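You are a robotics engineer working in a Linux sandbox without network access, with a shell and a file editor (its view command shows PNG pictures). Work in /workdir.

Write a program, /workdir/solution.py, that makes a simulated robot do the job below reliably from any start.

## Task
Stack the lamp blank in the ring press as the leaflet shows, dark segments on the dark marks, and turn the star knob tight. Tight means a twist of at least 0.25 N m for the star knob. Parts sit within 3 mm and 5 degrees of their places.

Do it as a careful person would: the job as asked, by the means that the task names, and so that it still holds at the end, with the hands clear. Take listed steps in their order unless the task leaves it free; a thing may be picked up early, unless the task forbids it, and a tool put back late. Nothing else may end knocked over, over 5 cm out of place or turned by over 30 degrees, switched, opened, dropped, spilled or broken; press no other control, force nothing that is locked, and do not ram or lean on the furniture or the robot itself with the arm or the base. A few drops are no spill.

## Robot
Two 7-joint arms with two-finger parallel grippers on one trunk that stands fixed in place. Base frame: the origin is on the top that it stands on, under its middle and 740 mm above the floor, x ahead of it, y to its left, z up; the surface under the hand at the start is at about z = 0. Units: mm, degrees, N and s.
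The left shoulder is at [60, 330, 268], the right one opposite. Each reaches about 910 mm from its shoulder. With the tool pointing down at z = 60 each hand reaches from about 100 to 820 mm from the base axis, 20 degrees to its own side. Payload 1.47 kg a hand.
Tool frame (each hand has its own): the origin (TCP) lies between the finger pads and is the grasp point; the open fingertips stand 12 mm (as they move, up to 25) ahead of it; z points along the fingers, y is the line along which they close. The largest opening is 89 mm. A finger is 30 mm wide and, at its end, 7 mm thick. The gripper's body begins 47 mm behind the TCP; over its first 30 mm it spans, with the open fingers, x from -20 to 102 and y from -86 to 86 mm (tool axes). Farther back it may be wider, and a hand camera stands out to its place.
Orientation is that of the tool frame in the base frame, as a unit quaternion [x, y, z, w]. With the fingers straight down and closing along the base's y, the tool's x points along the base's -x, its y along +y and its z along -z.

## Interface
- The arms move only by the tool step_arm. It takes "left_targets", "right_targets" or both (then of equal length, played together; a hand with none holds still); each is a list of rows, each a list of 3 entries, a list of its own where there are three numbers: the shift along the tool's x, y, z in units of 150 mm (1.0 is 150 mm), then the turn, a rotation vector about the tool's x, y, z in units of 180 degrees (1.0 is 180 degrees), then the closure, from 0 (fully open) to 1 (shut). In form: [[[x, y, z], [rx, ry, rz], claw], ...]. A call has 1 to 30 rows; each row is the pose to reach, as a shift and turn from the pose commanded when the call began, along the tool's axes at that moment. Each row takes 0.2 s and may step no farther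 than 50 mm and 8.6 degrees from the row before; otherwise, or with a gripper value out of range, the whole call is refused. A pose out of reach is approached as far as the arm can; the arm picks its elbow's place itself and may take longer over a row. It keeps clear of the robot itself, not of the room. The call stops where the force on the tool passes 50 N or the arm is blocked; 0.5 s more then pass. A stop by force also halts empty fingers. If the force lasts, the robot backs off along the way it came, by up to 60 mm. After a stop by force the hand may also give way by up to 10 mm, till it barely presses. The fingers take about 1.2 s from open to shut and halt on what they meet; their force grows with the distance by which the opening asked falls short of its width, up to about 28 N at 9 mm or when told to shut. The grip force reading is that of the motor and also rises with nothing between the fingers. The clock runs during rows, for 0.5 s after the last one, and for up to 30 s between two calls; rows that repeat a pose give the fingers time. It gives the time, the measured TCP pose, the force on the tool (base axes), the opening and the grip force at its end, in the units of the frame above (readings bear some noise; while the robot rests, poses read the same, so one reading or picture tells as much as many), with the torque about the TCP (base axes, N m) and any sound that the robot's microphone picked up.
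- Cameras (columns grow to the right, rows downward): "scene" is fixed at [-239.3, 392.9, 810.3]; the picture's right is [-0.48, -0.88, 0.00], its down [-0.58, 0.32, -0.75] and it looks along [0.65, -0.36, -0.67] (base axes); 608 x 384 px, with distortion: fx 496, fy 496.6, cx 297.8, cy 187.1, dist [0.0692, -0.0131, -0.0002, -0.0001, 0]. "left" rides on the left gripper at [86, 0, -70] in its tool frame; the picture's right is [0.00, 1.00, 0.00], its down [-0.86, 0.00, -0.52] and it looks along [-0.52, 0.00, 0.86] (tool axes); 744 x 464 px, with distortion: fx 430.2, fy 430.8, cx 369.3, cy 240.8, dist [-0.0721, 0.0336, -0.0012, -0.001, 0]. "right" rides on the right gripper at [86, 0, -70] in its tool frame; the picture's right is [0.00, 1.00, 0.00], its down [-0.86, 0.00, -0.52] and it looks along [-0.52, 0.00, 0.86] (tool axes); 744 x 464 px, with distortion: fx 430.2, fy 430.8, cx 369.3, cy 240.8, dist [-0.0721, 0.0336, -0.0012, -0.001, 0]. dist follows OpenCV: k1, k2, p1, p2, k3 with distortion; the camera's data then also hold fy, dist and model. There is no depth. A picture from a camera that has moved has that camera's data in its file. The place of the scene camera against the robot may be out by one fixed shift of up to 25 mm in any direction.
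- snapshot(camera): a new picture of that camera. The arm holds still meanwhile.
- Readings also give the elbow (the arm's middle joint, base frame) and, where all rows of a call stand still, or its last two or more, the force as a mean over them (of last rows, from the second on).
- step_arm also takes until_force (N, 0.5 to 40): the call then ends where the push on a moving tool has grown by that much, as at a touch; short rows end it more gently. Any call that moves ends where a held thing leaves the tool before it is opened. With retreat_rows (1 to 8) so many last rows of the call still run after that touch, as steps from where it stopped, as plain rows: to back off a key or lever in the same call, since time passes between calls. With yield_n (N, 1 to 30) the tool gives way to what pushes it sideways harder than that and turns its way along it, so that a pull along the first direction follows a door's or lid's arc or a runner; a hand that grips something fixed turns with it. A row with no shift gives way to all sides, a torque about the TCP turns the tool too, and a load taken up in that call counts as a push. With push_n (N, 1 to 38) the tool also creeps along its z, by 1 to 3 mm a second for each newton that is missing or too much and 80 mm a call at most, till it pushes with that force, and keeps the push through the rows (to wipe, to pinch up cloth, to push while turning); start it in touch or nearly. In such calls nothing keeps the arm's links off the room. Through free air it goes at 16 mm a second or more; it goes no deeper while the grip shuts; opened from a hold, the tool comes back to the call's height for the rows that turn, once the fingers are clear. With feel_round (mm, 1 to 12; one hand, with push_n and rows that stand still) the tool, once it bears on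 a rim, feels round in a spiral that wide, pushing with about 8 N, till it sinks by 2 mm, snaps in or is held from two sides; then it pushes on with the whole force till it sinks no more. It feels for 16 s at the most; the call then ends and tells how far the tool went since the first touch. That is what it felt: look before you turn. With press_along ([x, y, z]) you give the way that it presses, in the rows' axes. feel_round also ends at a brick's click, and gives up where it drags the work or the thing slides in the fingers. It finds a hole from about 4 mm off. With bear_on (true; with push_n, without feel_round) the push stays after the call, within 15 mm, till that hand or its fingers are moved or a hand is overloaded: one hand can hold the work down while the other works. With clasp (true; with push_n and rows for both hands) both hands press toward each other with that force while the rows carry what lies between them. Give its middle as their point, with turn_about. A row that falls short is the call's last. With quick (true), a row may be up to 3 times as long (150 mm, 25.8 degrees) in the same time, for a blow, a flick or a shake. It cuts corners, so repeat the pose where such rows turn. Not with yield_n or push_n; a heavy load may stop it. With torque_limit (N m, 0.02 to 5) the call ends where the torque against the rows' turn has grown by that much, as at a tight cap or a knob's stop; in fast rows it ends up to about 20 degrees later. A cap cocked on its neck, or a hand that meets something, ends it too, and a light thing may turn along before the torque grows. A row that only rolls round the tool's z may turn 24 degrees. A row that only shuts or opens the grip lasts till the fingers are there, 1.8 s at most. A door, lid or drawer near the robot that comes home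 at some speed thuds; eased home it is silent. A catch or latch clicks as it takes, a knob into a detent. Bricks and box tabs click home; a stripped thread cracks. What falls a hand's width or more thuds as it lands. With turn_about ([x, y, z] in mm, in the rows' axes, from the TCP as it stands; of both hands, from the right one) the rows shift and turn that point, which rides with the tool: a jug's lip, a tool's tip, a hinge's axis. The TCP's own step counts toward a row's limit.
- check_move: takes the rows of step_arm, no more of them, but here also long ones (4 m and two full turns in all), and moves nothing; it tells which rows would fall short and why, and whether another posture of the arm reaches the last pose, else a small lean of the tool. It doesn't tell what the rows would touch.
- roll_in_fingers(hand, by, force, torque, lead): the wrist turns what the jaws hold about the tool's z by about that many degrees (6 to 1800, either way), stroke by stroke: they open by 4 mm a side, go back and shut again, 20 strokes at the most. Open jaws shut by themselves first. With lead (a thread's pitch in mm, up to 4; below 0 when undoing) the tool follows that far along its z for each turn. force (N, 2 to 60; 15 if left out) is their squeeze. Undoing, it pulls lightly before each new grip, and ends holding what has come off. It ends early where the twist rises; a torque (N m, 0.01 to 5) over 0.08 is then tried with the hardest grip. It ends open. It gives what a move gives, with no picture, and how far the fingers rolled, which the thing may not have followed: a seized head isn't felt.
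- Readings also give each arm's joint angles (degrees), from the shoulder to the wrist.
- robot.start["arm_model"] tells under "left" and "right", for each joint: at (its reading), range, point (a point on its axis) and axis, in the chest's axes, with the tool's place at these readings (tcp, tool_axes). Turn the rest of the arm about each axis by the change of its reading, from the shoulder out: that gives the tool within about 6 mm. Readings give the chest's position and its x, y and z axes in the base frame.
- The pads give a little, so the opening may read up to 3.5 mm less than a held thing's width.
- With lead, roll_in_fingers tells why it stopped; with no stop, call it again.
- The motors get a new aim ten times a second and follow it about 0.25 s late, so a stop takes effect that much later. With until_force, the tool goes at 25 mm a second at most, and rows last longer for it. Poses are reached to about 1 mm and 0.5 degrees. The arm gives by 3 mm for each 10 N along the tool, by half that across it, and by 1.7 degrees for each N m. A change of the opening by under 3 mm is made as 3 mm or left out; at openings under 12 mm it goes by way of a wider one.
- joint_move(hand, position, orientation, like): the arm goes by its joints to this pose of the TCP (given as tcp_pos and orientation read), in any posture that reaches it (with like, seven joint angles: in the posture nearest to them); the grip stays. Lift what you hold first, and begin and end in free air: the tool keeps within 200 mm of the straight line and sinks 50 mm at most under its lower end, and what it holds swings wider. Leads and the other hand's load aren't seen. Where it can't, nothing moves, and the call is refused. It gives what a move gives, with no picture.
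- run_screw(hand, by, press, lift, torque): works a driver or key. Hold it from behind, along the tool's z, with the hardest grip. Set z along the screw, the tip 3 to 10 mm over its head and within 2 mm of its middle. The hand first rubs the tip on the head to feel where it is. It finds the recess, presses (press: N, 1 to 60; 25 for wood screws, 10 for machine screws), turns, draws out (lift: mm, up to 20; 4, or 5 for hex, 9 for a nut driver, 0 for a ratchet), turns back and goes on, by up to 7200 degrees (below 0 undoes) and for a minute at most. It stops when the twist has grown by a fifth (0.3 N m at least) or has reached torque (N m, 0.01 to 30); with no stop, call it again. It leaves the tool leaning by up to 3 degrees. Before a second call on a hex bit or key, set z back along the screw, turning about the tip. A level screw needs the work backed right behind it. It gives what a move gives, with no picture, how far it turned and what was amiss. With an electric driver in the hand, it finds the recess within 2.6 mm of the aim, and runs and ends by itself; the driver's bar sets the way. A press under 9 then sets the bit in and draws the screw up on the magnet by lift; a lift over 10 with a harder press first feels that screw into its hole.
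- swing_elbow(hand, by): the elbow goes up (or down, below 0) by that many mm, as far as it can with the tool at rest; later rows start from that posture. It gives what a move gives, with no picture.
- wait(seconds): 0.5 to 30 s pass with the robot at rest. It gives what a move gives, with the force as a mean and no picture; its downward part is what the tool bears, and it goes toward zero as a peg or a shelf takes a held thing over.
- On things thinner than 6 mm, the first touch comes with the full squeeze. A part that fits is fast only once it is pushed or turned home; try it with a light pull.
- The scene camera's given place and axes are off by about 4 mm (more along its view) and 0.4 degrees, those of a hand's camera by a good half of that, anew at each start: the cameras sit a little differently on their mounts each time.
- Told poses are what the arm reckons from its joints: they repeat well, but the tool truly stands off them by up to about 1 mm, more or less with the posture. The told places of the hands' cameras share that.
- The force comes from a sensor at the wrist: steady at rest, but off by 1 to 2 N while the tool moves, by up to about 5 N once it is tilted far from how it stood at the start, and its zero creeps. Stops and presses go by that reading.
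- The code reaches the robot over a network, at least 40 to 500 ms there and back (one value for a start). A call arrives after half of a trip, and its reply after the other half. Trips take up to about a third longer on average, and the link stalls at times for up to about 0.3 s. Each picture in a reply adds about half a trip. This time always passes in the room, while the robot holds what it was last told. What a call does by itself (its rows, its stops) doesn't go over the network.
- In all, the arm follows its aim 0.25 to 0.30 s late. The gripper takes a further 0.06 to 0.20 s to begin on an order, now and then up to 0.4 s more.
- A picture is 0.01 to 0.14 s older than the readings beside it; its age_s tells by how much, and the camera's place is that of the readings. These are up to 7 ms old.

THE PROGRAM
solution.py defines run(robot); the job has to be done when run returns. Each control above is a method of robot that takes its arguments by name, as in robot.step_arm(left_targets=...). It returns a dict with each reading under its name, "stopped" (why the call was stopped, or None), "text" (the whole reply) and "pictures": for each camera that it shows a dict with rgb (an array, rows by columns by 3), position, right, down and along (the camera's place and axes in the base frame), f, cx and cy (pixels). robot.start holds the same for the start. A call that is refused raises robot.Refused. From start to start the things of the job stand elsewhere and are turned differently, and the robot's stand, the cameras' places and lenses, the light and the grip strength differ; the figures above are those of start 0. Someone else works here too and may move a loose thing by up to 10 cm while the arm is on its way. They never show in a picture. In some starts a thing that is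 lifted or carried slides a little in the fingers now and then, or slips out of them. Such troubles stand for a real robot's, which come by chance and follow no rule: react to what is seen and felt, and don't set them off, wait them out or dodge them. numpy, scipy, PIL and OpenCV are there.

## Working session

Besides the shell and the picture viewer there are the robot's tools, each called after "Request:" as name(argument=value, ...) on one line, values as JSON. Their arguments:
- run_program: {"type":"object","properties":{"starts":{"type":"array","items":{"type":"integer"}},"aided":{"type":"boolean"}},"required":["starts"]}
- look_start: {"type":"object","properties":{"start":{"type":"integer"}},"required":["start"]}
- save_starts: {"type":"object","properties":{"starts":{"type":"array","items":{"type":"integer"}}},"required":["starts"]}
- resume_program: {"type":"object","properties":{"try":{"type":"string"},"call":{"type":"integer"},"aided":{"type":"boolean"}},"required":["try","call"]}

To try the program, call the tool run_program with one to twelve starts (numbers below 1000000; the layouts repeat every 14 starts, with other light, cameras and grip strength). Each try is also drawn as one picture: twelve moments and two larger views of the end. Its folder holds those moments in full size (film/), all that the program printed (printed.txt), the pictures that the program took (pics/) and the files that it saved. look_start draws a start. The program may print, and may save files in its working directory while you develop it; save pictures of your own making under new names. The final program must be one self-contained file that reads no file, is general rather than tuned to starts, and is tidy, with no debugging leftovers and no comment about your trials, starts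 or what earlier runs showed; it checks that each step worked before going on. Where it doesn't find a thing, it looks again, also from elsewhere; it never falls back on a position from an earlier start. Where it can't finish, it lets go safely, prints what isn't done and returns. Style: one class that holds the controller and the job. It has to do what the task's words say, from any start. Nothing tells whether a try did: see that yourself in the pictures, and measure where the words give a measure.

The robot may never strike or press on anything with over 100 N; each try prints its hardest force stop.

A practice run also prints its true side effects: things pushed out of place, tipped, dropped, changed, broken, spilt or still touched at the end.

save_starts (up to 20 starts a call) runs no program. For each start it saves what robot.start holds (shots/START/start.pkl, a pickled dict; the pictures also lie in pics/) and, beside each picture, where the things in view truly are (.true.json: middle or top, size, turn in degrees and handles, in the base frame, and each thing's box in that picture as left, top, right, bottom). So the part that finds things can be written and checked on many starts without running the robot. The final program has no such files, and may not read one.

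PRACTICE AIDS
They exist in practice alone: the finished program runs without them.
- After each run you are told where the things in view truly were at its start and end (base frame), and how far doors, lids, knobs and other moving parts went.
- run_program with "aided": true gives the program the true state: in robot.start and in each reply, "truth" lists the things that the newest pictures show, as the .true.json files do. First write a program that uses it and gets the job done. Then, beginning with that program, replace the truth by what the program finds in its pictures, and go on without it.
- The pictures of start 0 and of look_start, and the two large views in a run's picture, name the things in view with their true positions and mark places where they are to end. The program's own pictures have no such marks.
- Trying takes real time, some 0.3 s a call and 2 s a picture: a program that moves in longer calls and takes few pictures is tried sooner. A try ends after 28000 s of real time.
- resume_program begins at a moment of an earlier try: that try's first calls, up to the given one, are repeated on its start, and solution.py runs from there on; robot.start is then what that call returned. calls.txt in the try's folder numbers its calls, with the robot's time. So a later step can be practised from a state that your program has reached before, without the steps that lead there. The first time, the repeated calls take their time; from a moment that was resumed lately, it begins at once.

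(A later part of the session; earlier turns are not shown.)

```bash
cd /workdir && cat src/f_job.py
```

```text
# ---------------------------------------------------------------- the job

STROKE = 210.0
TRAVEL_COST = 0.4
CARD_JAWS, KNOB_JAWS = 50.0, 68.0


def without(things, *gone):
    return [thing for thing in things if not any(thing is other for other in gone)]


class LampBlankJob:
    """Looks round, plans each move against what it has seen, and builds the stack part by part."""

    def __init__(self, robot):
        self.robot, self.state = robot, robot.start
        self.random = np.random.default_rng(1)
        self.closure = {hand: 0.0 for hand in HANDS}
        self.mounts = {hand: np.zeros(6) for hand in HANDS}
        self.grey = {hand: np.float32(1) for hand in HANDS}
        self.trail = {hand: [] for hand in HANDS}
        self.press = self.sides = self.card = self.card_home = self.held = None
        self.loose, self.stack, self.sightings, self.mishaps = [], [], [], []
        self.places, self.unseen, self.tight = np.zeros((0, 3)), np.zeros(0), False
        self.astray, self.lost_at = 0, np.eye(4)

    # ------------------------------------------------------------ readings

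    def tool(self, hand):
        return pose(self.state[hand + '_tcp_pos'], Rotation.from_quat(self.state[hand + '_orientation']).as_matrix())

    def joints(self, hand):
        return np.array(self.state[hand + '_joint angles'], float)

    def opening(self, hand):
        return float(self.state[hand + '_opening'])

    def force(self, hand):
        return np.array(self.state[hand + '_wrist_force'], float)

    def wound(self, hand):
        """The last joint's angle, counted as a roll of the tool."""
        return self.joints(hand)[6] * JOINT_SIGN[hand][6]

    # ------------------------------------------------------------ moving

    def rows_to(self, hand, goals, step):
        """Rows that lead in straight lines through some tool poses."""
        rows, last = [], np.zeros(6)
        for goal in goals:
            move = inverse(self.tool(hand)) @ goal
            end = np.r_[move[:3, 3], Rotation.from_matrix(move[:3, :3]).as_rotvec(degrees=True)]
            count = int(max(norm((end - last)[:3]) / step, norm((end - last)[3:]) / 8)) + 1
            rows += [[list(row[:3] / 150), list(row[3:] / 180), self.closure[hand]]
                     for row in np.linspace(last, end, count + 1)[1:]]
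            last = end
        return rows

    def slide(self, hand, *goals, step=25.0, **stops):
        """Moves the tool straight through some poses; tells whether it got there without a stop."""
        self.state = self.robot.step_arm(**{hand + '_targets': self.rows_to(hand, goals, step)[:30]}, **stops)
        return not self.state['stopped'] and norm(self.tool(hand)[:3, 3] - goals[-1][:3, 3]) < 4

    def roll(self, hand, by, step=21.0, **stops):
        """Turns the tool about its own z, which is clockwise where it points down."""
        angles = np.linspace(0, by, int(abs(by) / step) + 2)[1:]
        rows = [[[0, 0, 0], [0, 0, angle / 180], self.closure[hand]] for angle in angles]
        self.state = self.robot.step_arm(**{hand + '_targets': rows}, **stops)

    def set_jaws(self, hand, opening):
        self.closure[hand] = float(np.clip(1 - opening / FULL_OPENING, 0, 1))
        self.state = self.robot.step_arm(**{hand + '_targets': [[[0, 0, 0], [0, 0, 0], self.closure[hand]]]})

    def leans(self, hand):
        """Whether the last move has left an arm bearing on something."""
        def told():
            return any(line.startswith(f'the {hand} ') and 'leant' in line for line in self.state['text'].splitlines())

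        if told():
            self.state = self.robot.wait(seconds=0.5)
        return told()

    def swing(self, hand, joints, splits=3):
        """One move by the joints, made in halves if it is refused, and taken back if it ends against something.
        Tells whether the arm came to stand as planned."""
        start, goal = self.joints(hand), tool_pose(hand, joints)
        try:
            self.state = self.robot.joint_move(hand=hand, position=list(goal[:3, 3]), like=list(joints),
                                               orientation=list(Rotation.from_matrix(goal[:3, :3]).as_quat()))
        except self.robot.Refused:
            return splits > 0 and self.swing(hand, (start + joints) / 2,
                                             splits - 1) and self.swing(hand, joints, splits - 1)
        self.trail[hand] = self.trail[hand][-50:] + [start]
        stopped, astray = self.state['stopped'], norm(arm_balls(hand,
                                                                self.joints(hand)) - arm_balls(hand, joints)).max()
        if splits > 0 and self.leans(hand):
            self.swing(hand, start, 0)
            return False
        return not stopped and astray < 45 and norm(self.tool(hand)[:3, 3] - goal[:3, 3]) < 5

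    def follow(self, hand, path):
        """Follows a path in pieces so short that the arm's own way between their ends is the planned one."""
        for start, end in zip(path, path[1:]):
            tcp = link_frames(hand, np.linspace(start, end, 20))[0][:, 6]
            pieces = max(np.abs((end - start) / (40, 30, 40, 40, 60, 50, 150)).max(),
                         norm(np.diff(tcp, axis=0)).sum() / 260)
            if not all(self.swing(hand, joints) for joints in np.linspace(start, end, int(pieces) + 2)[1:]):
                return False
        return True

    def route(self, hand, goals, gauge):
        return find_path(gauge, self.joints(hand), goals, self.random, 560, self.trail[hand])

    def travel(self, hand, options):
        """Takes the arm round all obstacles to the best of some postures. Gives its index, or None."""
        penalty = np.zeros(len(options.cost))
        for least in (-13, -16, -19, -22):
            cost = options.cost + penalty + TRAVEL_COST * joint_distance(options.joints, self.joints(hand))
            best = np.argsort(cost)[:8]
            goals = options.joints[best[cost[best] < cost[best[0]] + 25]]
            self.make_way(hand, self.way_alone(hand, goals, penalty.any()))
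            gauge = self.gauge(hand)
            goals = goals[gauge(goals).min(1) > least]
            path = self.route(hand, goals, gauge) if len(goals) else None
            loaded = self.held and self.held.hand == hand
            if path is not None and self.follow(hand, low_path(hand, gauge, path, footing(self.held))
                                                if loaded else path):
                return int(np.argmin(joint_distance(options.joints, path[-1])))
            if loaded and not self.holds():
                break
            self.mishaps.append((hand, options.joints[np.argmin(cost)]))
            penalty += 80 * nearness(options.joints, options.joints[np.argmin(cost)])
        return None

    def way_alone(self, hand, goals, search):
        """Postures on the straight way to a goal or, with search, on a path that is free but for the other arm."""
        path = search and self.route(hand, goals, self.gauge(hand, alone=True)) or [self.joints(hand), goals[0]]
        return np.linspace(path[:-1], path[1:], 6, axis=1).reshape(-1, 1, 7)

    def make_way(self, hand, way, ask_back=True):
        """Folds the other arm away if it stands near a way, which lists sets of postures.
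        If this arm hems the other one in, it is folded away first."""
        other = HANDS[hand == 'left']
        centres, radii = all_balls(hand, way, self.carried(hand))

        def room_left(joints):
            """The room beside the other arm's outer links along the way, and beside its shoulder at the end."""
            its_centres, its_radii = all_balls(other, joints, self.carried(other))
            room = (norm(centres[..., None, :] - its_centres) - radii[:, None]).min((1, 2)) - its_radii
            return np.r_[room[:, 11:].min(), room[-1, 4:11].min()]

        def crowding(joints):
            return (np.maximum(((160, 80), (36, 36)) - room_left(joints), 0) * ((2, 4), (20, 30))).sum()

        if (room_left(self.joints(other)) < (70, 40)).any():
            rests = self.rests(other)
            cost = rests.cost + np.array([crowding(joints) for joints in rests.joints])
            if cost.min() < crowding(self.joints(other)) - 20:
                cost += TRAVEL_COST * joint_distance(rests.joints, self.joints(other))
                for k in range(4):
                    goals = rests.joints[np.argsort(cost)[:1 + 4 * k]]
                    if k == 2 and ask_back and not self.held:
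                        self.make_way(other, self.way_alone(other, goals, True), False)
                    path = self.route(other, goals, self.gauge(other))
                    if path is not None and self.follow(other, path):
                        break
                    cost += 800 * nearness(rests.joints, goals[0]) ** 0.2

    def make_way_to_turn(self, hand):
        """Folds the other arm away if it stands near what a hand sweeps as it turns round its own z."""
        self.make_way(hand, np.array([[np.r_[self.joints(hand)[:6], roll] for roll in range(-100, 101, 40)]]), False)

    def rests(self, hand):
        """Free postures with the hand pointing down, well above the table and if possible over it."""
        joints = self.random.uniform((-160, -50, -50, 70, 0, -25, 0), (160, 40, 50, 155, 0, 25, 0), (1500, 7))
        joints[:, 5] += 180 - joints[:, 3] - joints[:, 1]
        joints = joints * JOINT_SIGN[hand] + np.eye(7)[6] * self.joints(hand).clip(-120, 120)
        slack, tcp = self.gauge(hand)(joints).min(1), link_frames(hand, joints)[0][:, 6]
        cost = 3 * np.maximum(20 - slack, 0) + 1e3 * (slack < -3) + np.maximum(230 - tcp[:, 2], 0) + strain(joints)
        cost += 0.3 * np.maximum(-inside_table(self.press, self.sides, tcp), 0)
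        best = np.argsort(cost)[:300]
        return Record(joints=joints[best], cost=cost[best])

    # ------------------------------------------------------------ what there is to keep clear of

    def card_bodies(self):
        return [] if self.card is None else card_solids(self.card)

    def stack_bodies(self):
        return [body for part in self.stack for body in part_solids(part.kind, part.frame)]

    def blocks(self):
        """The prisms of the press and of all parts known to lie flat."""
        parts = self.stack + [part for part in self.loose if on_table(part.frame)]
        return placed(PRESS_PRISMS, self.press) + [block for part in parts
                                                   for block in placed(prisms(part.kind), part.frame)]

    def room_bodies(self, hand):
        """Walls and the fixed parts of the robot, each with the distance to keep from it."""
        other = HANDS[hand == 'left']
        fixed = TRUNK + PEDESTALS[other] + PEDESTALS[hand][2:] + [post(*SHOULDER[other][:2], 66, 340, 210)]
        return [(wall, 24)
                for wall in side_solids(self.press, self.sides)] + [(body, 18) for body in fixed] + [(CEILING, 0)]

    def table_bodies(self):
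        """The table, with room for any part that lies on it, and what stands higher on it."""
        x, y = self.press[:2, 3]
        tall = [post(x, y, ROD_RADIUS, ROD_TOP)] + [post(x, y, 84, 45)] * bool(self.stack)
        tall += [body for part in self.stack[8:] for body in part_solids(part.kind, part.frame)]
        return [(TABLE, 42)] + [(body, 15) for body in tall] + [(body, 18) for body in self.card_bodies()]

    def carried(self, hand, held=None):
        held = held or self.held
        if held and held.hand == hand:
            return np.vstack([hand_balls(held.width), load_balls(part_solids(held.kind, held.frame))])
        return hand_balls(self.opening(hand))

    def gauge(self, hand, planned=None, alone=False):
        """The gauge for an arm, with the load that it has or a planned one; if alone, the other arm doesn't count.
        A load also has to stay low, over the table, fairly upright and well off the pedestals."""
        other, held = HANDS[hand == 'left'], planned or self.held
        gauge = make_gauge(hand, self.room_bodies(hand) + self.table_bodies(), self.carried(hand, held),
                           None if alone else all_balls(other, self.joints(other), self.carried(other)))
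        if not held or held.hand != hand:
            return gauge
        balls, upright = load_balls(part_solids(held.kind, held.frame)), footing(held)[:3, 2]

        def loaded(joints):
            tcp, axes = (frames[:, 6] for frames in link_frames(hand, np.atleast_2d(joints)))
            centres = tcp[:, None] + balls[:, :3] @ axes.swapaxes(1, 2)
            aside = [(norm((centres - shoulder)[..., :2]) - balls[:, 3]).min(1) - 85 for shoulder in SHOULDER.values()]
            return np.column_stack([gauge(joints), 340 - tcp[:, 2], inside_table(self.press, self.sides, tcp),
                                    300 * (axes[:, 2] @ upright - 0.6), *aside])
        return loaded

    # ------------------------------------------------------------ planning

    def approaches(self, hand, ways, opening, bodies, load=(), tolls=None):
        """The postures from which the hand can follow one of some ways, each a list of tool poses, with their costs.
        The ways may have tolls, which add to these."""
        carried = np.vstack([hand_balls(opening), load_balls(load)])
        room = make_gauge(hand, self.room_bodies(hand), carried)
        above, low = (make_gauge(hand, self.table_bodies(), balls) for balls in (carried, carried[:0]))
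        points, found = hand_points(opening), []
        for index, tools in enumerate(ways):
            last = postures(hand, tools[-1])
            gap = hand_gap(tools, points, bodies) if len(last) else 0
            joints = postures(hand, tools[0])[::2] if gap > 2.5 else []
            if len(joints) == 0:
                continue
            chain, slack = joints, np.minimum(room(joints).min(1), above(joints).min(1) + 30)
            usable, cost = above(joints).min(1) > -11, strain(joints) + 4 * max(9 - gap, 0)
            cost += 0 if tolls is None else tolls[index]
            for tool in tools[1:]:
                following = np.vstack([postures(hand, tool), np.full(7, 1e3)])
                jumps = joint_distance(chain[:, None], following)
                chain, usable = following[jumps.argmin(1)], usable & (jumps.min(1) < 40)
                slack = np.minimum(slack, np.minimum(room(chain).min(1), low(chain).min(1) + 6))
                cost += strain(chain) / (len(tools) - 1) + 2 * np.maximum(jumps.min(1) - 18, 0)
            cost += np.maximum(30 - slack, 0) ** 2 / 12
            cost += sum(60 * nearness(joints, shunned) for whose, shunned in self.mishaps if whose == hand)
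            found += [(cost[k], index, joints[k]) for k in np.argsort(cost) if usable[k] and slack[k] > -8][:40]
        found = sorted(found, key=lambda item: item[0])[:360]
        if not found:
            return None
        cost, index, joints = map(np.array, zip(*found))
        return Record(cost=cost, index=index, joints=joints)

    def cramp(self, hand, joints):
        """A cost for postures in which the hand has little room to turn round its own z."""
        room = make_gauge(hand, self.room_bodies(hand), hand_balls(KNOB_JAWS))
        slack = [room(np.c_[joints[:, :6], np.full(len(joints), roll)]).min(1) for roll in range(-120, 121, 40)]
        return 12 * np.maximum(45 - np.min(slack, 0), 0)

    def neighbours(self, but=None):
        """The solids that a hand near the table has to miss."""
        parts = [body for part in without(self.loose, but) for body in part_solids(part.kind, part.frame)]
        grown = [solid(body.frame, body.half, skin=5) for body in self.card_bodies()]
        return parts + grown + press_solids(self.press) + FIXTURES + HULLS

    def seats(self, kind):
        """The free places of a kind of part in the press."""
        if 'segment' not in kind:
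            top = self.stack[-1].frame[2, 3] + KINDS[self.stack[-1].kind].height
            return [raised(self.press, top)]
        seats = [self.press @ flat_pose(0, 0, 90 * k + 45 * (kind == 'pale segment'))
                 @ pose((SLOT_RADIUS, 0, PLATE_TOP))
                 for k in range(4)]
        return [seat for seat in seats if all(apart(seat, part.frame) > 20 for part in self.stack)]

    @staticmethod
    def ways_in(kind, seat):
        """Lists of poses through which a part can go to its seat; it is aimed from the second.
        Segments come in from outside over the fence, so that they wedge their neighbours apart; where room is short
        out there, they lean in a little."""
        if 'segment' in kind:
            return [[seat @ pose((x, 0, z), turn(1, -tip))
                     for x, z in ((start, 80), (out, 46), (out, 8), (0, 8), (0, 0))]
                    for start, out, tip in ((28, 6, 0), (8, 6, 0), (3, 3, 3.5))]
        return [[raised(seat, ROD_TOP + above - seat[2, 3]) for above in (45, 20)] + [seat]]

    def plan_put(self, load, spot=None):
        """Options for taking a load to a spot on the table or, with none given, to a seat in the press."""
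        places = [place @ flat_pose(0, 0, yaw) @ load.rest
                  for place in (self.seats(load.kind) if spot is None else [spot])
                  for yaw in (range(0, 360, 20) if load.kind == 'star knob' else symmetries(load.kind))]
        if spot is None:
            ways = [way for place in places for way in self.ways_in(load.kind, place)]
            bodies = [body for body in self.neighbours() if body.frame[2, 3] + body.half[2] > FENCE_TOP + 1]
        else:
            ways, bodies = [[raised(place, HOVER), place] for place in places], self.neighbours() + self.stack_bodies()
        options = self.approaches(load.hand, [[frame @ inverse(load.frame) for frame in way] for way in ways],
                                  load.width + 2,
                                  bodies, part_solids(load.kind, load.frame),
                                  [12 * tilt_of(way[-1]) * (spot is None) for way in ways])
        if options and spot is None and load.kind == 'star knob':
            options.cost += self.cramp(load.hand, options.joints)
        return options and Record(**vars(options), ways=ways)

    def plan_grip(self, hand, part, grip):
        """Options for taking a part with a grip, from straight above if there is room, else along the fingers.
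        A segment is rather not turned over."""
        corners = np.vstack([box_corners(*box)
                             for box in finger_boxes(grip.width) + finger_boxes(grip.width + 18) + BODY_BOXES])
        tools = [frame @ grip.tool for frame in like_poses(part)]
        tools = [tool for tool in tools if carry(tool, corners)[:, 2].min() > 0.4 and len(postures(hand, tool))]
        if not tools:
            return None
        bodies, points = self.neighbours(part) + self.stack_bodies(), part_points(part.kind)
        real = without(bodies, *HULLS)
        least = min(hand_gap([part.frame], points, real) - 0.5, 5)
        for play, slant in ((18, 0), (9, 0), (18, 1), (9, 1)):
            ways = [[shifted(tool, way_off(tool, slant)), tool] for tool in tools
                    if hand_gap([part.frame, shifted(part.frame, way_off(tool, slant))], points, real) > least]
            tolls = [60 * abs(tool[2, 1])
                     + 150 * ('segment' in part.kind and turn_between(tool, part.frame @ grip.tool) > 90)
                     for _, tool in ways]
            options = self.approaches(hand, ways, grip.width + play, bodies, tolls=tolls)
            if options:
                options.cost += 40 * (play < 18) + 20 * slant + grip.doubt
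                return Record(**vars(options), ways=ways, hand=hand, part=part, grip=grip, play=play, spot=None)
        return None

    def best_plan(self, pairs, limit=np.inf):
        """The cheapest of some pairs of a pick and a put that have a free way between them and cost less than limit.
        The pick's costs then include what follows."""
        choices = [Record(pick=pick, put=put,
                          first=TRAVEL_COST * joint_distance(pick.joints, self.joints(pick.hand))[:, None],
                          cost=pick.cost[:, None] + put.cost
                          + TRAVEL_COST * joint_distance(pick.joints[:, None], put.joints))
                   for pick, put in pairs if pick and put]
        for _ in range(6 * bool(choices)):
            choice = min(choices, key=lambda choice: (choice.first + choice.cost).min())
            pick, put, totals = choice.pick, choice.put, choice.first + choice.cost
            i, j = np.unravel_index(totals.argmin(), totals.shape)
            if totals[i, j] > limit:
                break
            load = load_of(pick.hand, pick.part.kind, pick.grip)
            path = find_path(self.gauge(pick.hand, load, True), pick.joints[i], put.joints[j:j + 1], self.random, 150)
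            like_pick = nearness(pick.joints, pick.joints[i])
            if path is not None:
                return Record(**{**vars(pick), 'cost': choice.cost.min(1) + 200 * (like_pick < 0.2)},
                              total=totals[i, j])
            choice.cost += 400 * np.outer(like_pick, nearness(put.joints, put.joints[j])) ** 0.25
        return None

    def plan_transfer(self, parts):
        """How to bring one of some like parts into the press: straight or, where that is awkward or it doesn't lie
        flat on the table, by way of a spot where it is gripped anew."""
        kind = parts[0].kind
        puts = [(hand, grip, self.plan_put(load_of(hand, kind, grip))) for hand in HANDS
                for grip in fitting_grips(kind)]
        puts = [entry for entry in puts if entry[2]]
        if not puts:
            return None
        best = self.best_plan((self.plan_grip(hand, part, grip), put) for part in parts if on_table(part.frame)
                              for hand, grip, put in puts)
        least = min(put.cost.min() + grip.doubt for _, grip, put in puts)
        for part in parts:
            if best is None or best.total > least + 190:
                best = self.plan_fetch(part, puts, least, np.inf if best is None else best.total - 30) or best
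        return best

    def plan_fetch(self, part, puts, least, limit):
        """A plan that takes a part to a spot from which it goes into the press at not much over the least cost."""
        picks = (self.plan_grip(hand, part, grip) for grip in fetching_grips(part.kind) for hand in HANDS)
        picks = sorted(islice(filter(None, picks), 12), key=lambda pick: pick.cost.min())[:5]
        if not picks or picks[0].cost.min() + least > limit:
            return None
        others, self.loose, plan = self.loose, without(self.loose, part), None
        for k, spot in enumerate(self.spots(part, {hand for hand, _, _ in puts}, picks[0].hand)):
            there = Record(kind=part.kind, frame=spot)
            onward = self.best_plan(((self.plan_grip(hand, there, grip), put) for hand, grip, put in puts),
                                    least + 130 + 2 * k)
            plan = onward and self.best_plan((pick, self.plan_put(load_of(pick.hand, part.kind, pick.grip), spot))
                                             for pick in picks)
            if plan:
                plan.spot, plan.total = spot, plan.total + onward.cost.min()
                break
        self.loose = others
        return plan if plan and plan.total < limit else None

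    def spots(self, part, takers, bringer):
        """Free places on the table, those first that both arms concerned reach with ease."""
        points = level_grid(flat_pose(300, 0), 600, 30, 10).reshape(-1, 3)
        size = norm(prisms(part.kind)[0][0]).max()
        bodies = self.neighbours(part)
        room = np.min([gap_to(body, points) for body in bodies] + [inside_table(self.press, self.sides, points) - 40],
                      0) - size

        def unease(hand):
            return np.maximum(np.abs(norm(points[:, :2] - SHOULDER[hand][:2]) - 470) - 90, 0)

        cost = np.min([unease(hand) for hand in takers], 0) + unease(bringer) + 2 * np.maximum(90 - room, 0)
        cost += 0.1 * norm(points - self.press[:3, 3]) + 1e4 * (room < 15)
        cost += np.maximum(190 - room, 0) * (tilt_of(part.frame) > 60)
        cost += 30 * (norm(points[:, None] - self.places[self.unseen > 0.5]) < size + 30).sum(1)
        chosen = []
        for point in points[np.argsort(cost)[:int((cost < 1e4).sum())]]:
            if len(chosen) < 20 and all(norm(point - other) > 70 for other in chosen):
                chosen.append(point)
        return [flat_pose(*point[:2], yaw) for point in chosen
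                for yaw in (range(0, 360, 45) if 'segment' in part.kind else (0,))]

    def plan_card(self, spots):
        """How to take the leaflet to one of some spots, which are given with their costs."""
        card, self.card, pairs = self.card, None, []
        bodies = self.neighbours() + self.stack_bodies()
        for hand, grip in product(HANDS, card_grips()):
            ways = [card_way(card @ grip.tool)]
            own = hand_gap(ways[0][:2], hand_points(CARD_JAWS), card_solids(card))
            pick = self.approaches(hand, ways, CARD_JAWS, bodies) if own > 4 else None
            if pick:
                ways = [card_way(spot @ TENT @ grip.tool)[::-1] for spot, _ in spots]
                put = self.approaches(hand, ways, CARD_JAWS, bodies, card_solids(inverse(grip.tool)),
                                      [cost for _, cost in spots])
                pairs.append((Record(**vars(pick), hand=hand, part=Record(kind='leaflet'), grip=grip, put=put,
                                     ways=ways), put))
        plan, self.card = self.best_plan(pairs), card
        return plan

    def card_spots(self):
        """Places for the pitched leaflet with their costs: off the press, the parts and what hasn't been seen."""
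        bodies = [body for part in self.loose for body in part_solids(part.kind, part.frame)] + FIXTURES
        rims = np.vstack([solid_corners(body) for body in bodies + [post(*self.press[:2, 3], 170, 10)]])
        taken = at_height(np.unique(rims[:, :2].round(), axis=0), 10)
        points, spots = level_grid(self.press, 630, 30, 0).reshape(-1, 3), []
        for yaw in range(0, 360, 15):
            corners = points[:, None] + solid_corners(TENT_ROOM) @ turn(2, yaw).T
            inside = points[inside_table(self.press, self.sides, corners).min(1) > 25]
            room, cover = (gap_to(TENT_ROOM, (others - inside[:, None]) @ turn(2, yaw))
                           for others in (taken, self.places))
            costs = 3 * np.maximum(90 - room.min(1), 0) + 4 * (cover < 40) @ self.unseen.clip(0, 1)
            spots += [(flat_pose(*point[:2], yaw), cost)
                      for point, cost, gap in zip(inside, costs, room.min(1)) if gap > 15]
        return sorted(spots, key=lambda spot: spot[1])[:300]
```

```bash
cd /workdir && sed -n 1,330p src/g_work.py
```

```text
    # ------------------------------------------------------------ looking

    def look(self, hand, picture=None):
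        """A new view from a hand's camera, with balanced colours and the robot masked out."""
        view = make_view(picture or self.robot.snapshot(camera=hand)['pictures'][hand], hand, self.tool(hand))
        view.frame = view.told @ twist_pose(self.mounts[hand])
        view.rgb /= self.grey[hand]
        hide_robot(view, *({one: reading(one) for one in HANDS} for reading in (self.joints, self.tool, self.opening)))
        return view

    def look_round(self):
        """Four views from each hand; only the last joint turns, since the room isn't known yet."""
        views = []
        for hand in HANDS:
            joints = self.joints(hand)
            views.append(self.look(hand))
            for roll in sorted(wrap(joints[6] + np.array([90, 180, 270])), key=lambda angle: abs(angle - joints[6])):
                self.swing(hand, np.r_[joints[:6], np.clip(roll, -155, 155)])
                views.append(self.look(hand))
            grey = table_grey(views[-4:])
            self.grey[hand] = self.grey[hand] * grey
            for view in views[-4:]:
                view.rgb /= grey
        return views

    def survey(self):
        """Finds the press, calibrates the cameras on it, and finds the leaflet, the walls and the parts.
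        Tells whether the press was found."""
        for _ in range(3):
            views = self.look_round()
            press = find_press(views)
            if press is not None:
                break
            for hand in HANDS:
                self.slide(hand, raised(self.tool(hand), 60), until_force=8)
        else:
            return False
        masks = [mask_without(view, press_solids(press)[2:]) for view in views]
        press, self.mounts = fit_mounts(views, masks, press, self.opening('left'))
        self.press = raised(press, -press[2, 3])
        self.card = find_card(views, [mask_without(view, press_solids(self.press)) for view in views])
        masks = [mask_without(view, press_solids(self.press) + self.card_bodies(), 6) for view in views]
        self.sides = find_table(views, masks, self.press)
        self.places = self.open_places()
        self.unseen = 1.0 * (self.places[:, 2] < PLATE_TOP)
        self.take_stock(views)
        return True

    def open_places(self):
        """A grid over all of the table and the press where a part could lie."""
        points, (plate, _, rod) = level_grid(self.press, 900, 30, 10).reshape(-1, 3), press_solids(self.press)
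        points[gap_to(plate, points) < 12, 2] = 70
        bodies = [solid(rod.frame, rod.half, 30)] + self.card_bodies() + FIXTURES
        room = np.min([gap_to(body, points) for body in bodies] + [inside_table(self.press, self.sides, points)], 0)
        reach = np.min([norm(points[:, :2] - SHOULDER[hand][:2]) for hand in HANDS], 0)
        return points[(room > 12) & (reach < 900)]

    def take_stock(self, views):
        """Brings the list of loose parts up to date with what some views show."""
        hidden = press_solids(self.press) + self.stack_bodies() + self.card_bodies()
        masks = [table_mask(view, mask_without(view, hidden, 3), self.press, self.sides) for view in views]
        if self.held:
            blank_part(views, masks, self.held.kind, self.tool(self.held.hand) @ self.held.frame, 12)
        probes = self.places[:, None] + box_corners((-22, -22, -10), (22, 22, 16))
        for view, mask in zip(views, masks):
            shown = ramp((sample(mask, project(view, probes)) > 0).mean(1), 0.6, 0.9)
            self.unseen *= 1 - shown * sureness(view.frame[:3, 3], self.places)
        for part in sorted(self.loose, key=lambda part: norm(part.frame[:3, 3] - views[0].frame[:3, 3])):
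            self.check_part(part, views[0], masks[0])
            if any(part is other for other in self.loose):
                blank_part(views, masks, part.kind, part.frame, 4)
        for part in find_parts(views, masks):
            if all(apart(part.frame, other.frame) > 28 for other in self.loose):
                part.seen_from, part.seen_in = min(norm(view.frame[:3, 3] - part.frame[:3, 3])
                                                   for view in views), views[0].told
                self.loose.append(part)

    def check_part(self, part, view, mask):
        """Corrects a loose part's place by a view, or forgets the part if the view shows that it is gone."""
        shown, distance = share_shown(view, mask, part.kind, part.frame), norm(view.frame[:3, 3] - part.frame[:3, 3])
        if shown > 0.45 and distance < 520 and on_table(part.frame):
            found = find_again(view, mask, part)
            if found and (distance < max(part.seen_from, 260) or apart(found.frame, part.frame) > 6):
                part.frame, part.seen_from, part.seen_in = found.frame, distance, view.told
            elif not found and shown > 0.9 and distance < 400:
                self.forget(part)

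    def forget(self, part):
        self.loose = without(self.loose, part)
        self.suspect(part.frame[:3, 3], 170)

    def suspect(self, place, radius):
        """Marks the table round a place as to be looked at again."""
        self.unseen = np.maximum(self.unseen, 20 * np.exp(-2 * norm(self.places[:, :2] - place[:2]) / (0.6 * radius)))

    def doubt_surplus(self):
        """Where a kind has more parts than it should, one was mistaken: the least sure one is to be found anew."""
        for kind in KINDS:
            parts = [part for part in self.loose if part.kind == kind]
            if len(parts) > self.missing().count(kind):
                part = max(parts, key=lambda part: part.seen_from)
                if part.seen_from > 380 or self.random.random() < 0.4:
                    self.forget(part)

    def search(self, kind):
        """Takes the look that is likeliest to show a missing part, by what hasn't been seen well of the table.
        While a part is astray, one that seems to lie flat is examined too."""
        self.doubt_surplus()
        odds = self.unseen * np.exp(-(norm(self.places - self.press[:3, 3]) / 500) ** 2)
        crowd, targets = np.exp(-(norm(self.places[:, None] - self.places) / 120) ** 2) @ odds, []
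        for _ in range(4):
            targets.append(self.places[crowd.argmax()])
            crowd *= norm(self.places - targets[-1]) > 220
        tools = [viewing_pose(target, yaw, lean, 330) for target in targets for lean in (5, 31, 55)
                 for yaw in np.arange(self.random.uniform(0, 30), 360, 30)]
        shown = np.array([in_sight(tool, self.places, self.screens()) for tool in tools])
        index, view = self.look_from(tools, 500 * (1 - shown @ odds / (shown @ odds).max()))
        self.unseen *= 1 - 0.6 * shown[np.argmax(shown @ odds) if view is None else index]
        if view is None:
            return
        known = list(self.loose)
        self.take_stock([view])
        fresh = [part for part in without(self.loose, *known) if part.kind == kind]
        if self.astray or not fresh:
            self.loose = without(self.loose, *fresh)
            found = self.examine(kind, [view])
            self.astray = 0 if found else max(self.astray - 1, 0)
            for part in [found] if found else fresh:
                self.note(part)

    def screens(self):
        """The solids that may hide a place."""
        return FIXTURES + self.card_bodies() + self.stack_bodies()

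    def look_aside(self, target, views, distance=270):
        """A view of a place from another side than those of some views, or None."""
        tools = [viewing_pose(target, yaw, lean, distance) for lean in (-8, 10, 55)
                 for yaw in np.arange(self.random.uniform(0, 20), 360, 20)]
        tolls = np.array([600 * (in_sight(tool, target[None], self.screens())[0] == 0) for tool in tools], float)
        sights = np.array([carry(tool, CAMERA_PLACE) - target for tool in tools]) / distance
        for view in views:
            sight = view.frame[:3, 3] - target
            tolls += 400 * np.exp(-(norm(sights - sight / norm(sight)) / 0.55) ** 2)
        return self.look_from(tools, tolls)[1]

    def examine(self, kind, views):
        """Looks in some views for a part that may lie any way, on anything; a likely one is looked at from three
        sides in all. Gives the part, or None."""
        views, centre = list(views), on_level(views[0], [views[0].centre], 20)[0]
        while True:
            masks = [table_mask(view, mask_without(view, press_solids(self.press)[2:] + self.card_bodies(), 3),
                                self.press, self.sides) for view in views]
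            frame, score = find_stray(views, masks, kind, self.blocks(), centre, self.random)
            if score < 0.22 + 0.04 * len(views):
                return None
            centre = carry(frame, (0, 0, KINDS[kind].height / 2))
            part = Record(kind=kind, frame=frame, seen_from=300, seen_in=None)
            part.frame = min(like_poses(part, 360),
                             key=lambda like: (tilt_of(like) // 60, turn_between(like, self.lost_at)))
            view = None if len(views) == 3 or on_table(part.frame) and score > 0.8 else self.look_aside(centre, views)
            if view is None:
                return part
            views.append(view)

    def note(self, part):
        """Adds a part to the stack if it lies in a free seat, else to the loose ones."""
        for seat in self.seats(part.kind) if part.kind != 'star knob' else ():
            if min(moved_by(frame, seat) for frame in like_poses(part, 2)) < 4.5:
                return self.stack.append(Record(kind=part.kind, frame=seat))
        if on_table(part.frame):
            part.frame = flat_pose(*part.frame[:2, 3], yaw_of(part.frame))
        self.loose.append(part)

    def inspect(self, segments, views):
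        """Makes sure that stacked segments lie in their seats, from up to three sides. One that doesn't is loose again."""
        def doubted():
            masks = [mask_without(view, press_solids(self.press)[2:]) for view in views]
            return [part for part in segments
                    if not any(lies_at(*seen, part.kind, part.frame) for seen in zip(views, masks))]

        for _ in range(3 - len(views)):
            segments = doubted()
            view = segments and self.look_aside(np.mean([part.frame[:3, 3] for part in segments], 0)
                                                + (0, 0, 26), views)
            views = views + [view] * bool(view)
        for part in doubted() if views else ():
            self.stack = without(self.stack, part)
            self.note(self.examine(part.kind, views[::-1]) or part)

    def look_from(self, tools, tolls):
        """Looks with either hand from the best of some tool poses. Gives its index and the view, or None for both."""
        plans = []
        for hand in HANDS:
            options = self.approaches(hand, [[tool] for tool in tools], self.opening(hand), [], tolls=tolls)
            if options:
                sights = np.array([carry(tools[k], CAMERA_PLACE + np.outer(range(90, 331, 40), CAMERA_AXIS))
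                                   for k in options.index])
                gaps = norm(sights[:, :, None] - arm_balls(hand, options.joints)[:, None]) - ARM_BALLS[:, 4]
                options.cost += 3 * np.maximum(60 - gaps.min((1, 2)), 0)
                plans.append(((options.cost + TRAVEL_COST * joint_distance(options.joints, self.joints(hand))).min(),
                              hand, options))
        for _, hand, options in sorted(plans, key=lambda plan: plan[0]):
            index = self.travel(hand, options)
            if index is not None:
                return options.index[index], self.look(hand)
        return None, None

    # ------------------------------------------------------------ handling parts

    def holds(self):
        return 0.91 * self.held.width < self.opening(self.held.hand) < self.held.width + 3

    def touch_down(self, hand, goal, force=4.0, beyond=3.5):
        """Lowers the tool to somewhat beyond a pose, the last of the way slowly, till it touches.
        Gives how far above the pose it stopped."""
        if self.tool(hand)[2, 3] < goal[2, 3] + 13 or self.slide(hand, raised(goal, 11), step=4, until_force=force + 4):
            self.slide(hand, raised(goal, -beyond), step=1.2, until_force=force)
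        return self.tool(hand)[2, 3] - goal[2, 3]

    def feel_round(self, hand, width):
        """Lets the held part, which bears on a rim, feel for its way down."""
        rows = [[[0, 0, 0], [0, 0, 0], self.closure[hand]]] * 5
        self.state = self.robot.step_arm(**{hand + '_targets': rows}, push_n=8, feel_round=width,
                                         press_along=list(-self.tool(hand)[2, :3]))

    def lift_to(self, hand, z):
        self.slide(hand, raised(self.tool(hand), z - self.tool(hand)[2, 3]), step=12)

    def pick(self, plan):
        """Takes a part as planned, after a last look at it; tells whether the hand holds it."""
        hand, part, grip = plan.hand, plan.part, plan.grip
        self.set_jaws(hand, grip.width + plan.play)
        index = self.travel(hand, plan)
        if index is None:
            return False
        away = np.subtract(*plan.ways[plan.index[index]])[:3, 3]
        view = self.look(hand)
        self.take_stock([view])
        if on_table(part.frame) and part.seen_in is not view.told:
            self.forget(part)
            return False
        hover = self.tool(hand)
        tool = min((frame @ grip.tool for frame in like_poses(part, 2)), key=lambda tool: turn_between(tool, hover))
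        bodies = self.neighbours(part) + self.stack_bodies()
        if apart(shifted(tool, away), hover) > 18 or turn_between(tool, hover) > 14 or hand_gap(
                [hover, shifted(tool, 0.65 * away), tool], hand_points(self.opening(hand)), bodies) < 1:
            return False
        posture, load = self.joints(hand), load_of(hand, part.kind, grip)
        self.slide(hand, shifted(tool, 0.65 * away))
        if self.slide(hand, tool, step=4, until_force=6):
            self.set_jaws(hand, 0)
            load.frame[::2, 3] = (inverse(self.tool(hand)) @ tool @ load.frame)[::2, 3]
            self.held, load.first = load, load.frame
        self.loose = without(self.loose, part)
        if not (self.held and self.holds()):
            self.lose(load, grip.width + plan.play)
            self.mishaps.append((hand, posture))
        self.slide(hand, shifted(tool, away), step=12)
        return self.held is not None and self.check_hold() is not None

    def check_hold(self):
        """Looks how the held part lies in the fingers. Gives the view, or None if the part is gone."""
        if not self.holds():
            return self.lose(self.held)
        view = self.look(self.held.hand)
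        frame = fit_hold(view, self.held.kind, self.held.frame) if tilt_of(self.held.rest) < 1 else None
        self.held.frame = self.held.frame if frame is None else frame
        return view

    def lose(self, load, opening=60):
        """Notes that the part which a hand should hold is astray near it; the next few looks are for that part."""
        self.held, self.astray, self.lost_at = None, 4, self.tool(load.hand) @ load.frame
        self.suspect(self.lost_at[:3, 3], 200)
        self.set_jaws(load.hand, opening)

    def sight_press(self, view):
        """The press as a near view shows it, which is what counts for a part seen in the same view.
        The mean of these sightings becomes the press's known place."""
        mask = mask_without(view, press_solids(self.press)[2:])
        blank_part([view], [mask], self.held.kind, self.tool(self.held.hand) @ self.held.frame, 6)
        for part in self.stack:
            blank_part([view], [mask], part.kind, part.frame, 5)
        frame, share, count = fit_edges([view], [mask], press_edges(), self.press, ON_TABLE_NEAR, (8, 6, 4, 3, 2, 2))
        if share < 0.5 or count < 25:
            return self.press
        self.sightings.append(frame[:2, 3])
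        self.press = flat_pose(*np.median(self.sightings, 0), yaw_of(self.press))
        return frame

    def aim(self, over):
        """Holds the part at a pose and looks, until its hold is known. Gives the last view, or None if it is gone."""
        for _ in range(3):
            hold = self.held.frame
            self.slide(self.held.hand, over @ inverse(hold))
            view = self.check_hold()
            if view is None or moved_by(hold, self.held.frame) < 3:
                break
        return view

    def seat_segment(self, over_fence, seat):
        """Touches the fence with the held segment, then lowers it into the pocket; it has to sink by the fence's height."""
        hand, rim = self.held.hand, FENCE_TOP - PLATE_TOP
        outside, inside = (raised(frame, seat[2, 3] - frame[2, 3]) @ inverse(self.held.frame)
                           for frame in (over_fence, seat))
        self.slide(hand, raised(outside, 32))
        level = self.touch_down(hand, raised(outside, rim), 3, rim + 3.5)
        if not -4.8 < level < 8:
            return level < 0
        self.slide(hand, raised(outside, level + rim + 3), raised(inside, level + rim + 3), step=1.5, until_force=8)
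        if self.touch_down(hand, raised(inside, level)) > 3 and self.state['stopped']:
            self.feel_round(hand, 3)
        return self.tool(hand)[2, 3] < inside[2, 3] + level + 3

    def find_rod(self, seat, depth):
        """Lowers the held part till the rod stands that deep in its hole; tells whether it does."""
        hand = self.held.hand
        tip = raised(seat, ROD_TOP - seat[2, 3]) @ inverse(self.held.frame)
        self.slide(hand, raised(tip, 7))
        if not self.slide(hand, raised(tip, -depth - 3), step=1.2, until_force=3):
            self.feel_round(hand, 4)
        return self.tool(hand)[2, 3] < tip[2, 3] - depth

    def thread_on(self, seat):
        """Puts the held part over the rod and lowers it onto the stack."""
        hand = self.held.hand
        if not self.find_rod(seat, 5):
            return False
        z = (seat @ inverse(self.held.frame))[2, 3]
        for _ in range(3):
```

```bash
cd /workdir && sed -n 331,610p src/g_work.py
```

```text
            if self.touch_down(hand, raised(self.tool(hand), z - self.tool(hand)[2, 3])) < 3.5:
                return True
            self.feel_round(hand, 2)
        return False

    def screw_on(self, seat):
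        """Starts the held knob on the rod with one stroke; tells whether it then withstands a light pull."""
        hand = self.held.hand
        self.roll(hand, -STROKE / 2 - self.wound(hand))
        knob = self.tool(hand) @ self.held.frame
        tip = shifted(self.tool(hand), (*seat[:2, 3], ROD_TOP) - knob[:3, 3])
        self.slide(hand, raised(tip, 7))
        if self.touch_down(hand, raised(tip, -4), 3) > 2.7:
            self.feel_round(hand, 4)
        if abs(self.tool(hand)[2, 3] - tip[2, 3] + 2.5) > 5:
            return False
        self.roll(hand, STROKE, push_n=4)
        z = self.tool(hand)[2, 3]
        self.slide(hand, raised(self.tool(hand), 11), step=0.8, until_force=4)
        return self.tool(hand)[2, 3] < z + 4

    def new_stroke(self, hand, place):
        """Lets go of the knob, winds the hand back by whole faces of the knob and grips again at a place."""
        self.set_jaws(hand, KNOB_JAWS)
        self.roll(hand, -30 * round((STROKE / 2 + self.wound(hand)) / 30))
        self.slide(hand, pose(place, tool_axes(yaw_of(self.tool(hand)) + 180)))
        self.set_jaws(hand, 0)

    def tighten(self, hand):
        """Runs the knob down the rod stroke by stroke, and turns it till it resists well over the twist asked.
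        Tells whether it does; it gives up where the hand can't be wound back."""
        self.held, place, twists = None, self.tool(hand)[:3, 3], [0.55, 0.55, 0.45, 0.45, 0.35]
        for _ in range(20):
            self.new_stroke(hand, place)
            start = self.wound(hand)
            if start > -STROKE / 6:
                break
            self.roll(hand, STROKE, torque_limit=0.15)
            place[2] -= THREAD_PITCH * (self.wound(hand) - start) / 360
            if self.state['stopped'] and twists:
                self.new_stroke(hand, place)
                self.state = self.robot.roll_in_fingers(hand=hand, by=90, torque=twists.pop(0), lead=THREAD_PITCH)
                if 'twist' in (self.state['stopped'] or ''):
                    return True
        return False

    def tighten_anew(self):
        """Reaches for the knob on the rod with the hand that has most room to turn it, and tightens it."""
        tool, plans = raised(self.stack[-1].frame, 4) @ fitting_grips('star knob')[0].tool, []
        ways = [[raised(turned, HOVER), turned]
                for turned in (tool @ flat_pose(0, 0, yaw) for yaw in range(0, 360, 30))]
        for hand in HANDS:
            options = self.approaches(hand, ways, KNOB_JAWS, [])
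            if options:
                options.cost += self.cramp(hand, options.joints)
                plans.append((hand, options))
        for hand, options in sorted(plans, key=lambda plan: plan[1].cost.min())[:1]:
            self.set_jaws(hand, KNOB_JAWS)
            index = self.travel(hand, options)
            if index is not None:
                self.mishaps.append((hand, self.joints(hand)))
                self.make_way_to_turn(hand)
                self.tight = self.slide(hand, ways[options.index[index]][1], step=4,
                                        until_force=6) and self.tighten(hand)
                self.let_go(hand, KINDS['star knob'].width, tool[2, 3] + HOVER)

    def let_go(self, hand, width, z):
        """Opens the fingers and lifts them to a height."""
        self.held = None
        self.set_jaws(hand, width + 12)
        self.lift_to(hand, z)

    def carry_to(self, spot):
        """Carries the held part over a spot or, with none given, over a seat. Gives its way down from there, or None."""
        options = self.plan_put(self.held, spot)
        index = options and self.travel(self.held.hand, options)
        if not self.holds():
            self.lose(self.held)
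        return None if index is None or not self.held else options.ways[options.index[index]]

    def put_in(self):
        """Takes the held part to its seat; if it doesn't go in, it is still held."""
        hand, kind = self.held.hand, self.held.kind
        way = self.carry_to(None)
        if way is None:
            return
        back, posture, way = self.tool(hand), self.joints(hand), inverse(self.press) @ np.array(way)
        if kind == 'star knob':
            self.make_way_to_turn(hand)
        for _ in range(3):
            view = self.aim(self.press @ way[1])
            if view is None or moved_by(self.held.first, self.held.frame) > (5 if kind == 'star knob' else 12):
                break
            height, seat = self.tool(hand)[2, 3], levelled(self.press @ way[-1])
            if 'segment' in kind:
                fitted = self.seat_segment(*self.sight_press(view) @ way[[2, -1]])
            else:
                fitted = self.screw_on(seat) if kind == 'star knob' else self.thread_on(seat)
            if fitted and self.holds():
                return self.leave_seated(levelled(self.press @ way[-1]), height, back)
            self.lift_to(hand, height)
        else:
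            self.mishaps.append((hand, posture))
        self.slide(hand, pose(back[:3, 3], self.tool(hand)[:3, :3]))

    def leave_seated(self, seat, height, back):
        """Lets go of a seated part, lifts the hand to a height and takes it back. The knob is turned tight first;
        a segment is inspected afterwards, and with the last one all of them are."""
        held, hand = self.held, self.held.hand
        if held.kind == 'star knob':
            self.tight = self.tighten(hand)
        self.let_go(hand, held.width, height)
        self.stack.append(Record(kind=held.kind, frame=seat))
        self.mishaps, view = [], self.look(hand) if 'segment' in held.kind else None
        self.slide(hand, pose(back[:3, 3], self.tool(hand)[:3, :3]))
        if view:
            self.inspect(self.stack if len(self.stack) == 8 else self.stack[-1:], [view])

    def set_down(self, first=None):
        """Puts the held part on the table: at the spot given, else at the first free one that the arm gets to."""
        held, hand = self.held, self.held.hand
        for spot in [first] * (first is not None) + self.spots(held, [hand], hand):
            way = self.carry_to(spot)
            view = way and self.check_hold()
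            if not self.held:
                return
            if view:
                self.take_stock([view])
                if hand_gap(way[-1:], part_points(held.kind), self.neighbours()) > 4:
                    break
        height, lowest = self.tool(hand)[2, 3], carry(self.tool(hand) @ held.frame, part_points(held.kind))[:, 2].min()
        self.touch_down(hand, raised(self.tool(hand), -lowest), beyond=16)
        frame = self.tool(hand) @ held.frame
        self.let_go(hand, held.width, height)
        if tilt_of(frame) > 20:
            return self.lose(held)
        self.loose.append(Record(kind=held.kind, frame=flat_pose(*frame[:2, 3], yaw_of(frame)), seen_from=300,
                                 seen_in=None))

    # ------------------------------------------------------------ a leaflet that has fallen over the work

    def sight_card(self):
        """Looks from two sides where the leaflet lies, and from more if these don't show it."""
        over_ridge, views = raised(self.card, 15)[:3, 3], []
        for _ in range(4):
            views += filter(None, [self.look_aside(over_ridge, views, 380)])
            masks = [mask_without(view, press_solids(self.press) + self.stack_bodies()) for view in views]
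            found = find_card(views, masks) if len(views) > 1 else None
            if found is not None:
                self.card = found
                return

    def move_card(self, spots):
        """Takes the leaflet by a side edge to the best of some spots; tells whether it lies at one of them."""
        plan = self.plan_card(spots)
        if plan is None:
            return False
        hand, tool = plan.hand, self.card @ plan.grip.tool
        self.set_jaws(hand, CARD_JAWS)
        if self.travel(hand, plan) is None:
            return False
        if self.slide(hand, tool, step=4, until_force=5):
            self.set_jaws(hand, 0)
            self.held = load_of(hand, 'leaflet', plan.grip)
        if self.held and self.holds():
            self.card = None
            self.slide(hand, raised(tool, HOVER), step=5)
            index = self.travel(hand, plan.put)
            if index is None:
                self.travel(hand, self.approaches(hand, [[raised(tool, HOVER)]], 0, []))
            self.touch_down(hand, tool if index is None else plan.ways[plan.put.index[index]][1], beyond=8)
            self.card = self.tool(hand) @ self.held.frame
        self.held = None
        self.set_jaws(hand, CARD_JAWS)
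        self.slide(hand, card_way(self.tool(hand))[0], step=12)
        self.sight_card()
        return min(moved_by(self.card, spot @ TENT) for spot, _ in spots) < 20

    def park_card(self):
        """Moves a leaflet that lies pitched to where it covers little, and looks at what lay under it."""
        if self.card is None or tilt_of(self.card) < 45:
            return
        was = self.card @ inverse(TENT)
        self.card_home = was if self.card_home is None else self.card_home
        any(self.move_card(self.card_spots()) for _ in range(3))
        view = self.look_aside(carry(was, TENT_ROOM.frame[:3, 3] * (1, 1, 0)), [], 400)
        if view:
            self.take_stock([view])

    def card_is_home(self):
        middle = pose((-CARD_FOOT / 2, 0, CARD_FACE * np.sin(np.radians(CARD_FOLD)) / 2))
        return self.card_home is None or moved_by(self.card @ middle, self.card_home @ TENT @ middle) < 38

    def return_card(self):
        """Puts a leaflet that was moved back as it lay, but just clear of the stack.
        It may sag in the fingers and land aside; the next try allows for that."""
        spots = [shifted(self.card_home, (x, y, 0)) for x, y in np.vstack([circle(16, 12), (0, 0)])]
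        aim = spot = max(spots, key=lambda spot: min(gap_to(TENT_ROOM, carry(inverse(spot), self.press[:3, 3])), 120))
        for _ in range(6):
            self.move_card([(aim, 0)])
            if self.card_is_home():
                break
            lies = self.card @ inverse(TENT)
            share = 0.6 * (apart(lies, aim) < 60)
            aim = shifted(spot, share * (aim - lies)[:3, 3] * (1, 1, 0)) @ flat_pose(0, 0, share * wrap(yaw_of(aim) - yaw_of(lies)))

    # ------------------------------------------------------------ the whole job

    def missing(self):
        """The kinds of the parts that aren't stacked yet, in their order."""
        stacked = [part.kind for part in self.stack]
        return [kind for k, kind in enumerate(ORDER) if ORDER[:k].count(kind) >= stacked.count(kind)]

    def next_part(self):
        """One try at the part that comes next: a look for it, a move to a better spot, or the move into the press."""
        kind = self.missing()[0]
        parts = [part for part in self.loose if part.kind == kind and not self.astray]
        parts = [part for part in parts if not on_table(part.frame)] or parts
        plan = self.plan_transfer(parts) if parts else None
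        if plan is None:
            for part in parts:
                self.forget(part)
            return self.search(kind)
        if self.pick(plan) and plan.spot is None:
            self.put_in()
        if self.held:
            self.set_down(plan.spot)
            if kind == 'shoulder disc' and plan.spot is None:
                self.inspect(self.stack, [])

    def build(self):
        """Stacks part after part, till all are in or one has had too many tries, and sees to it that the knob is tight."""
        most, tries = 0, 0
        while self.missing() and tries < 30:
            if tries % 10 == 9 or not (tries or most):
                self.park_card()
            self.next_part()
            most, tries = max(most, len(self.stack)), (tries + 1) * (len(self.stack) <= most)
        for _ in range(3):
            if not self.missing() and not self.tight:
                self.tighten_anew()

    def stand_back(self):
        """Puts down what is still held, puts the leaflet back and takes the hands away from the press."""
        if self.held:
            self.set_down()
        if not self.card_is_home():
            self.return_card()
        if not self.card_is_home():
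            print('Not done: the leaflet is not back where it lay.')
        rod = carry(self.press, (0, 0, ROD_TOP))
        for hand in HANDS:
            if norm(self.tool(hand)[:3, 3] - rod) < 250:
                rests = self.rests(hand)
                rests.cost += np.maximum(300 - norm(link_frames(hand, rests.joints)[0][:, 6] - rod), 0)
                self.travel(hand, rests)

    def run(self):
        if self.survey():
            try:
                self.build()
            except self.robot.Refused as refusal:
                print(f'A move was refused: {refusal}')
            self.stand_back()
        else:
            print('The ring press was not found.')
        if self.missing():
            print(f'Not done: {", ".join(self.missing())} not stacked, and the star knob not turned tight.')
        else:
            print('Done.' if self.tight else 'Not done: all is stacked, but the star knob is not tight.')


def run(robot):
    LampBlankJob(robot).run()
```

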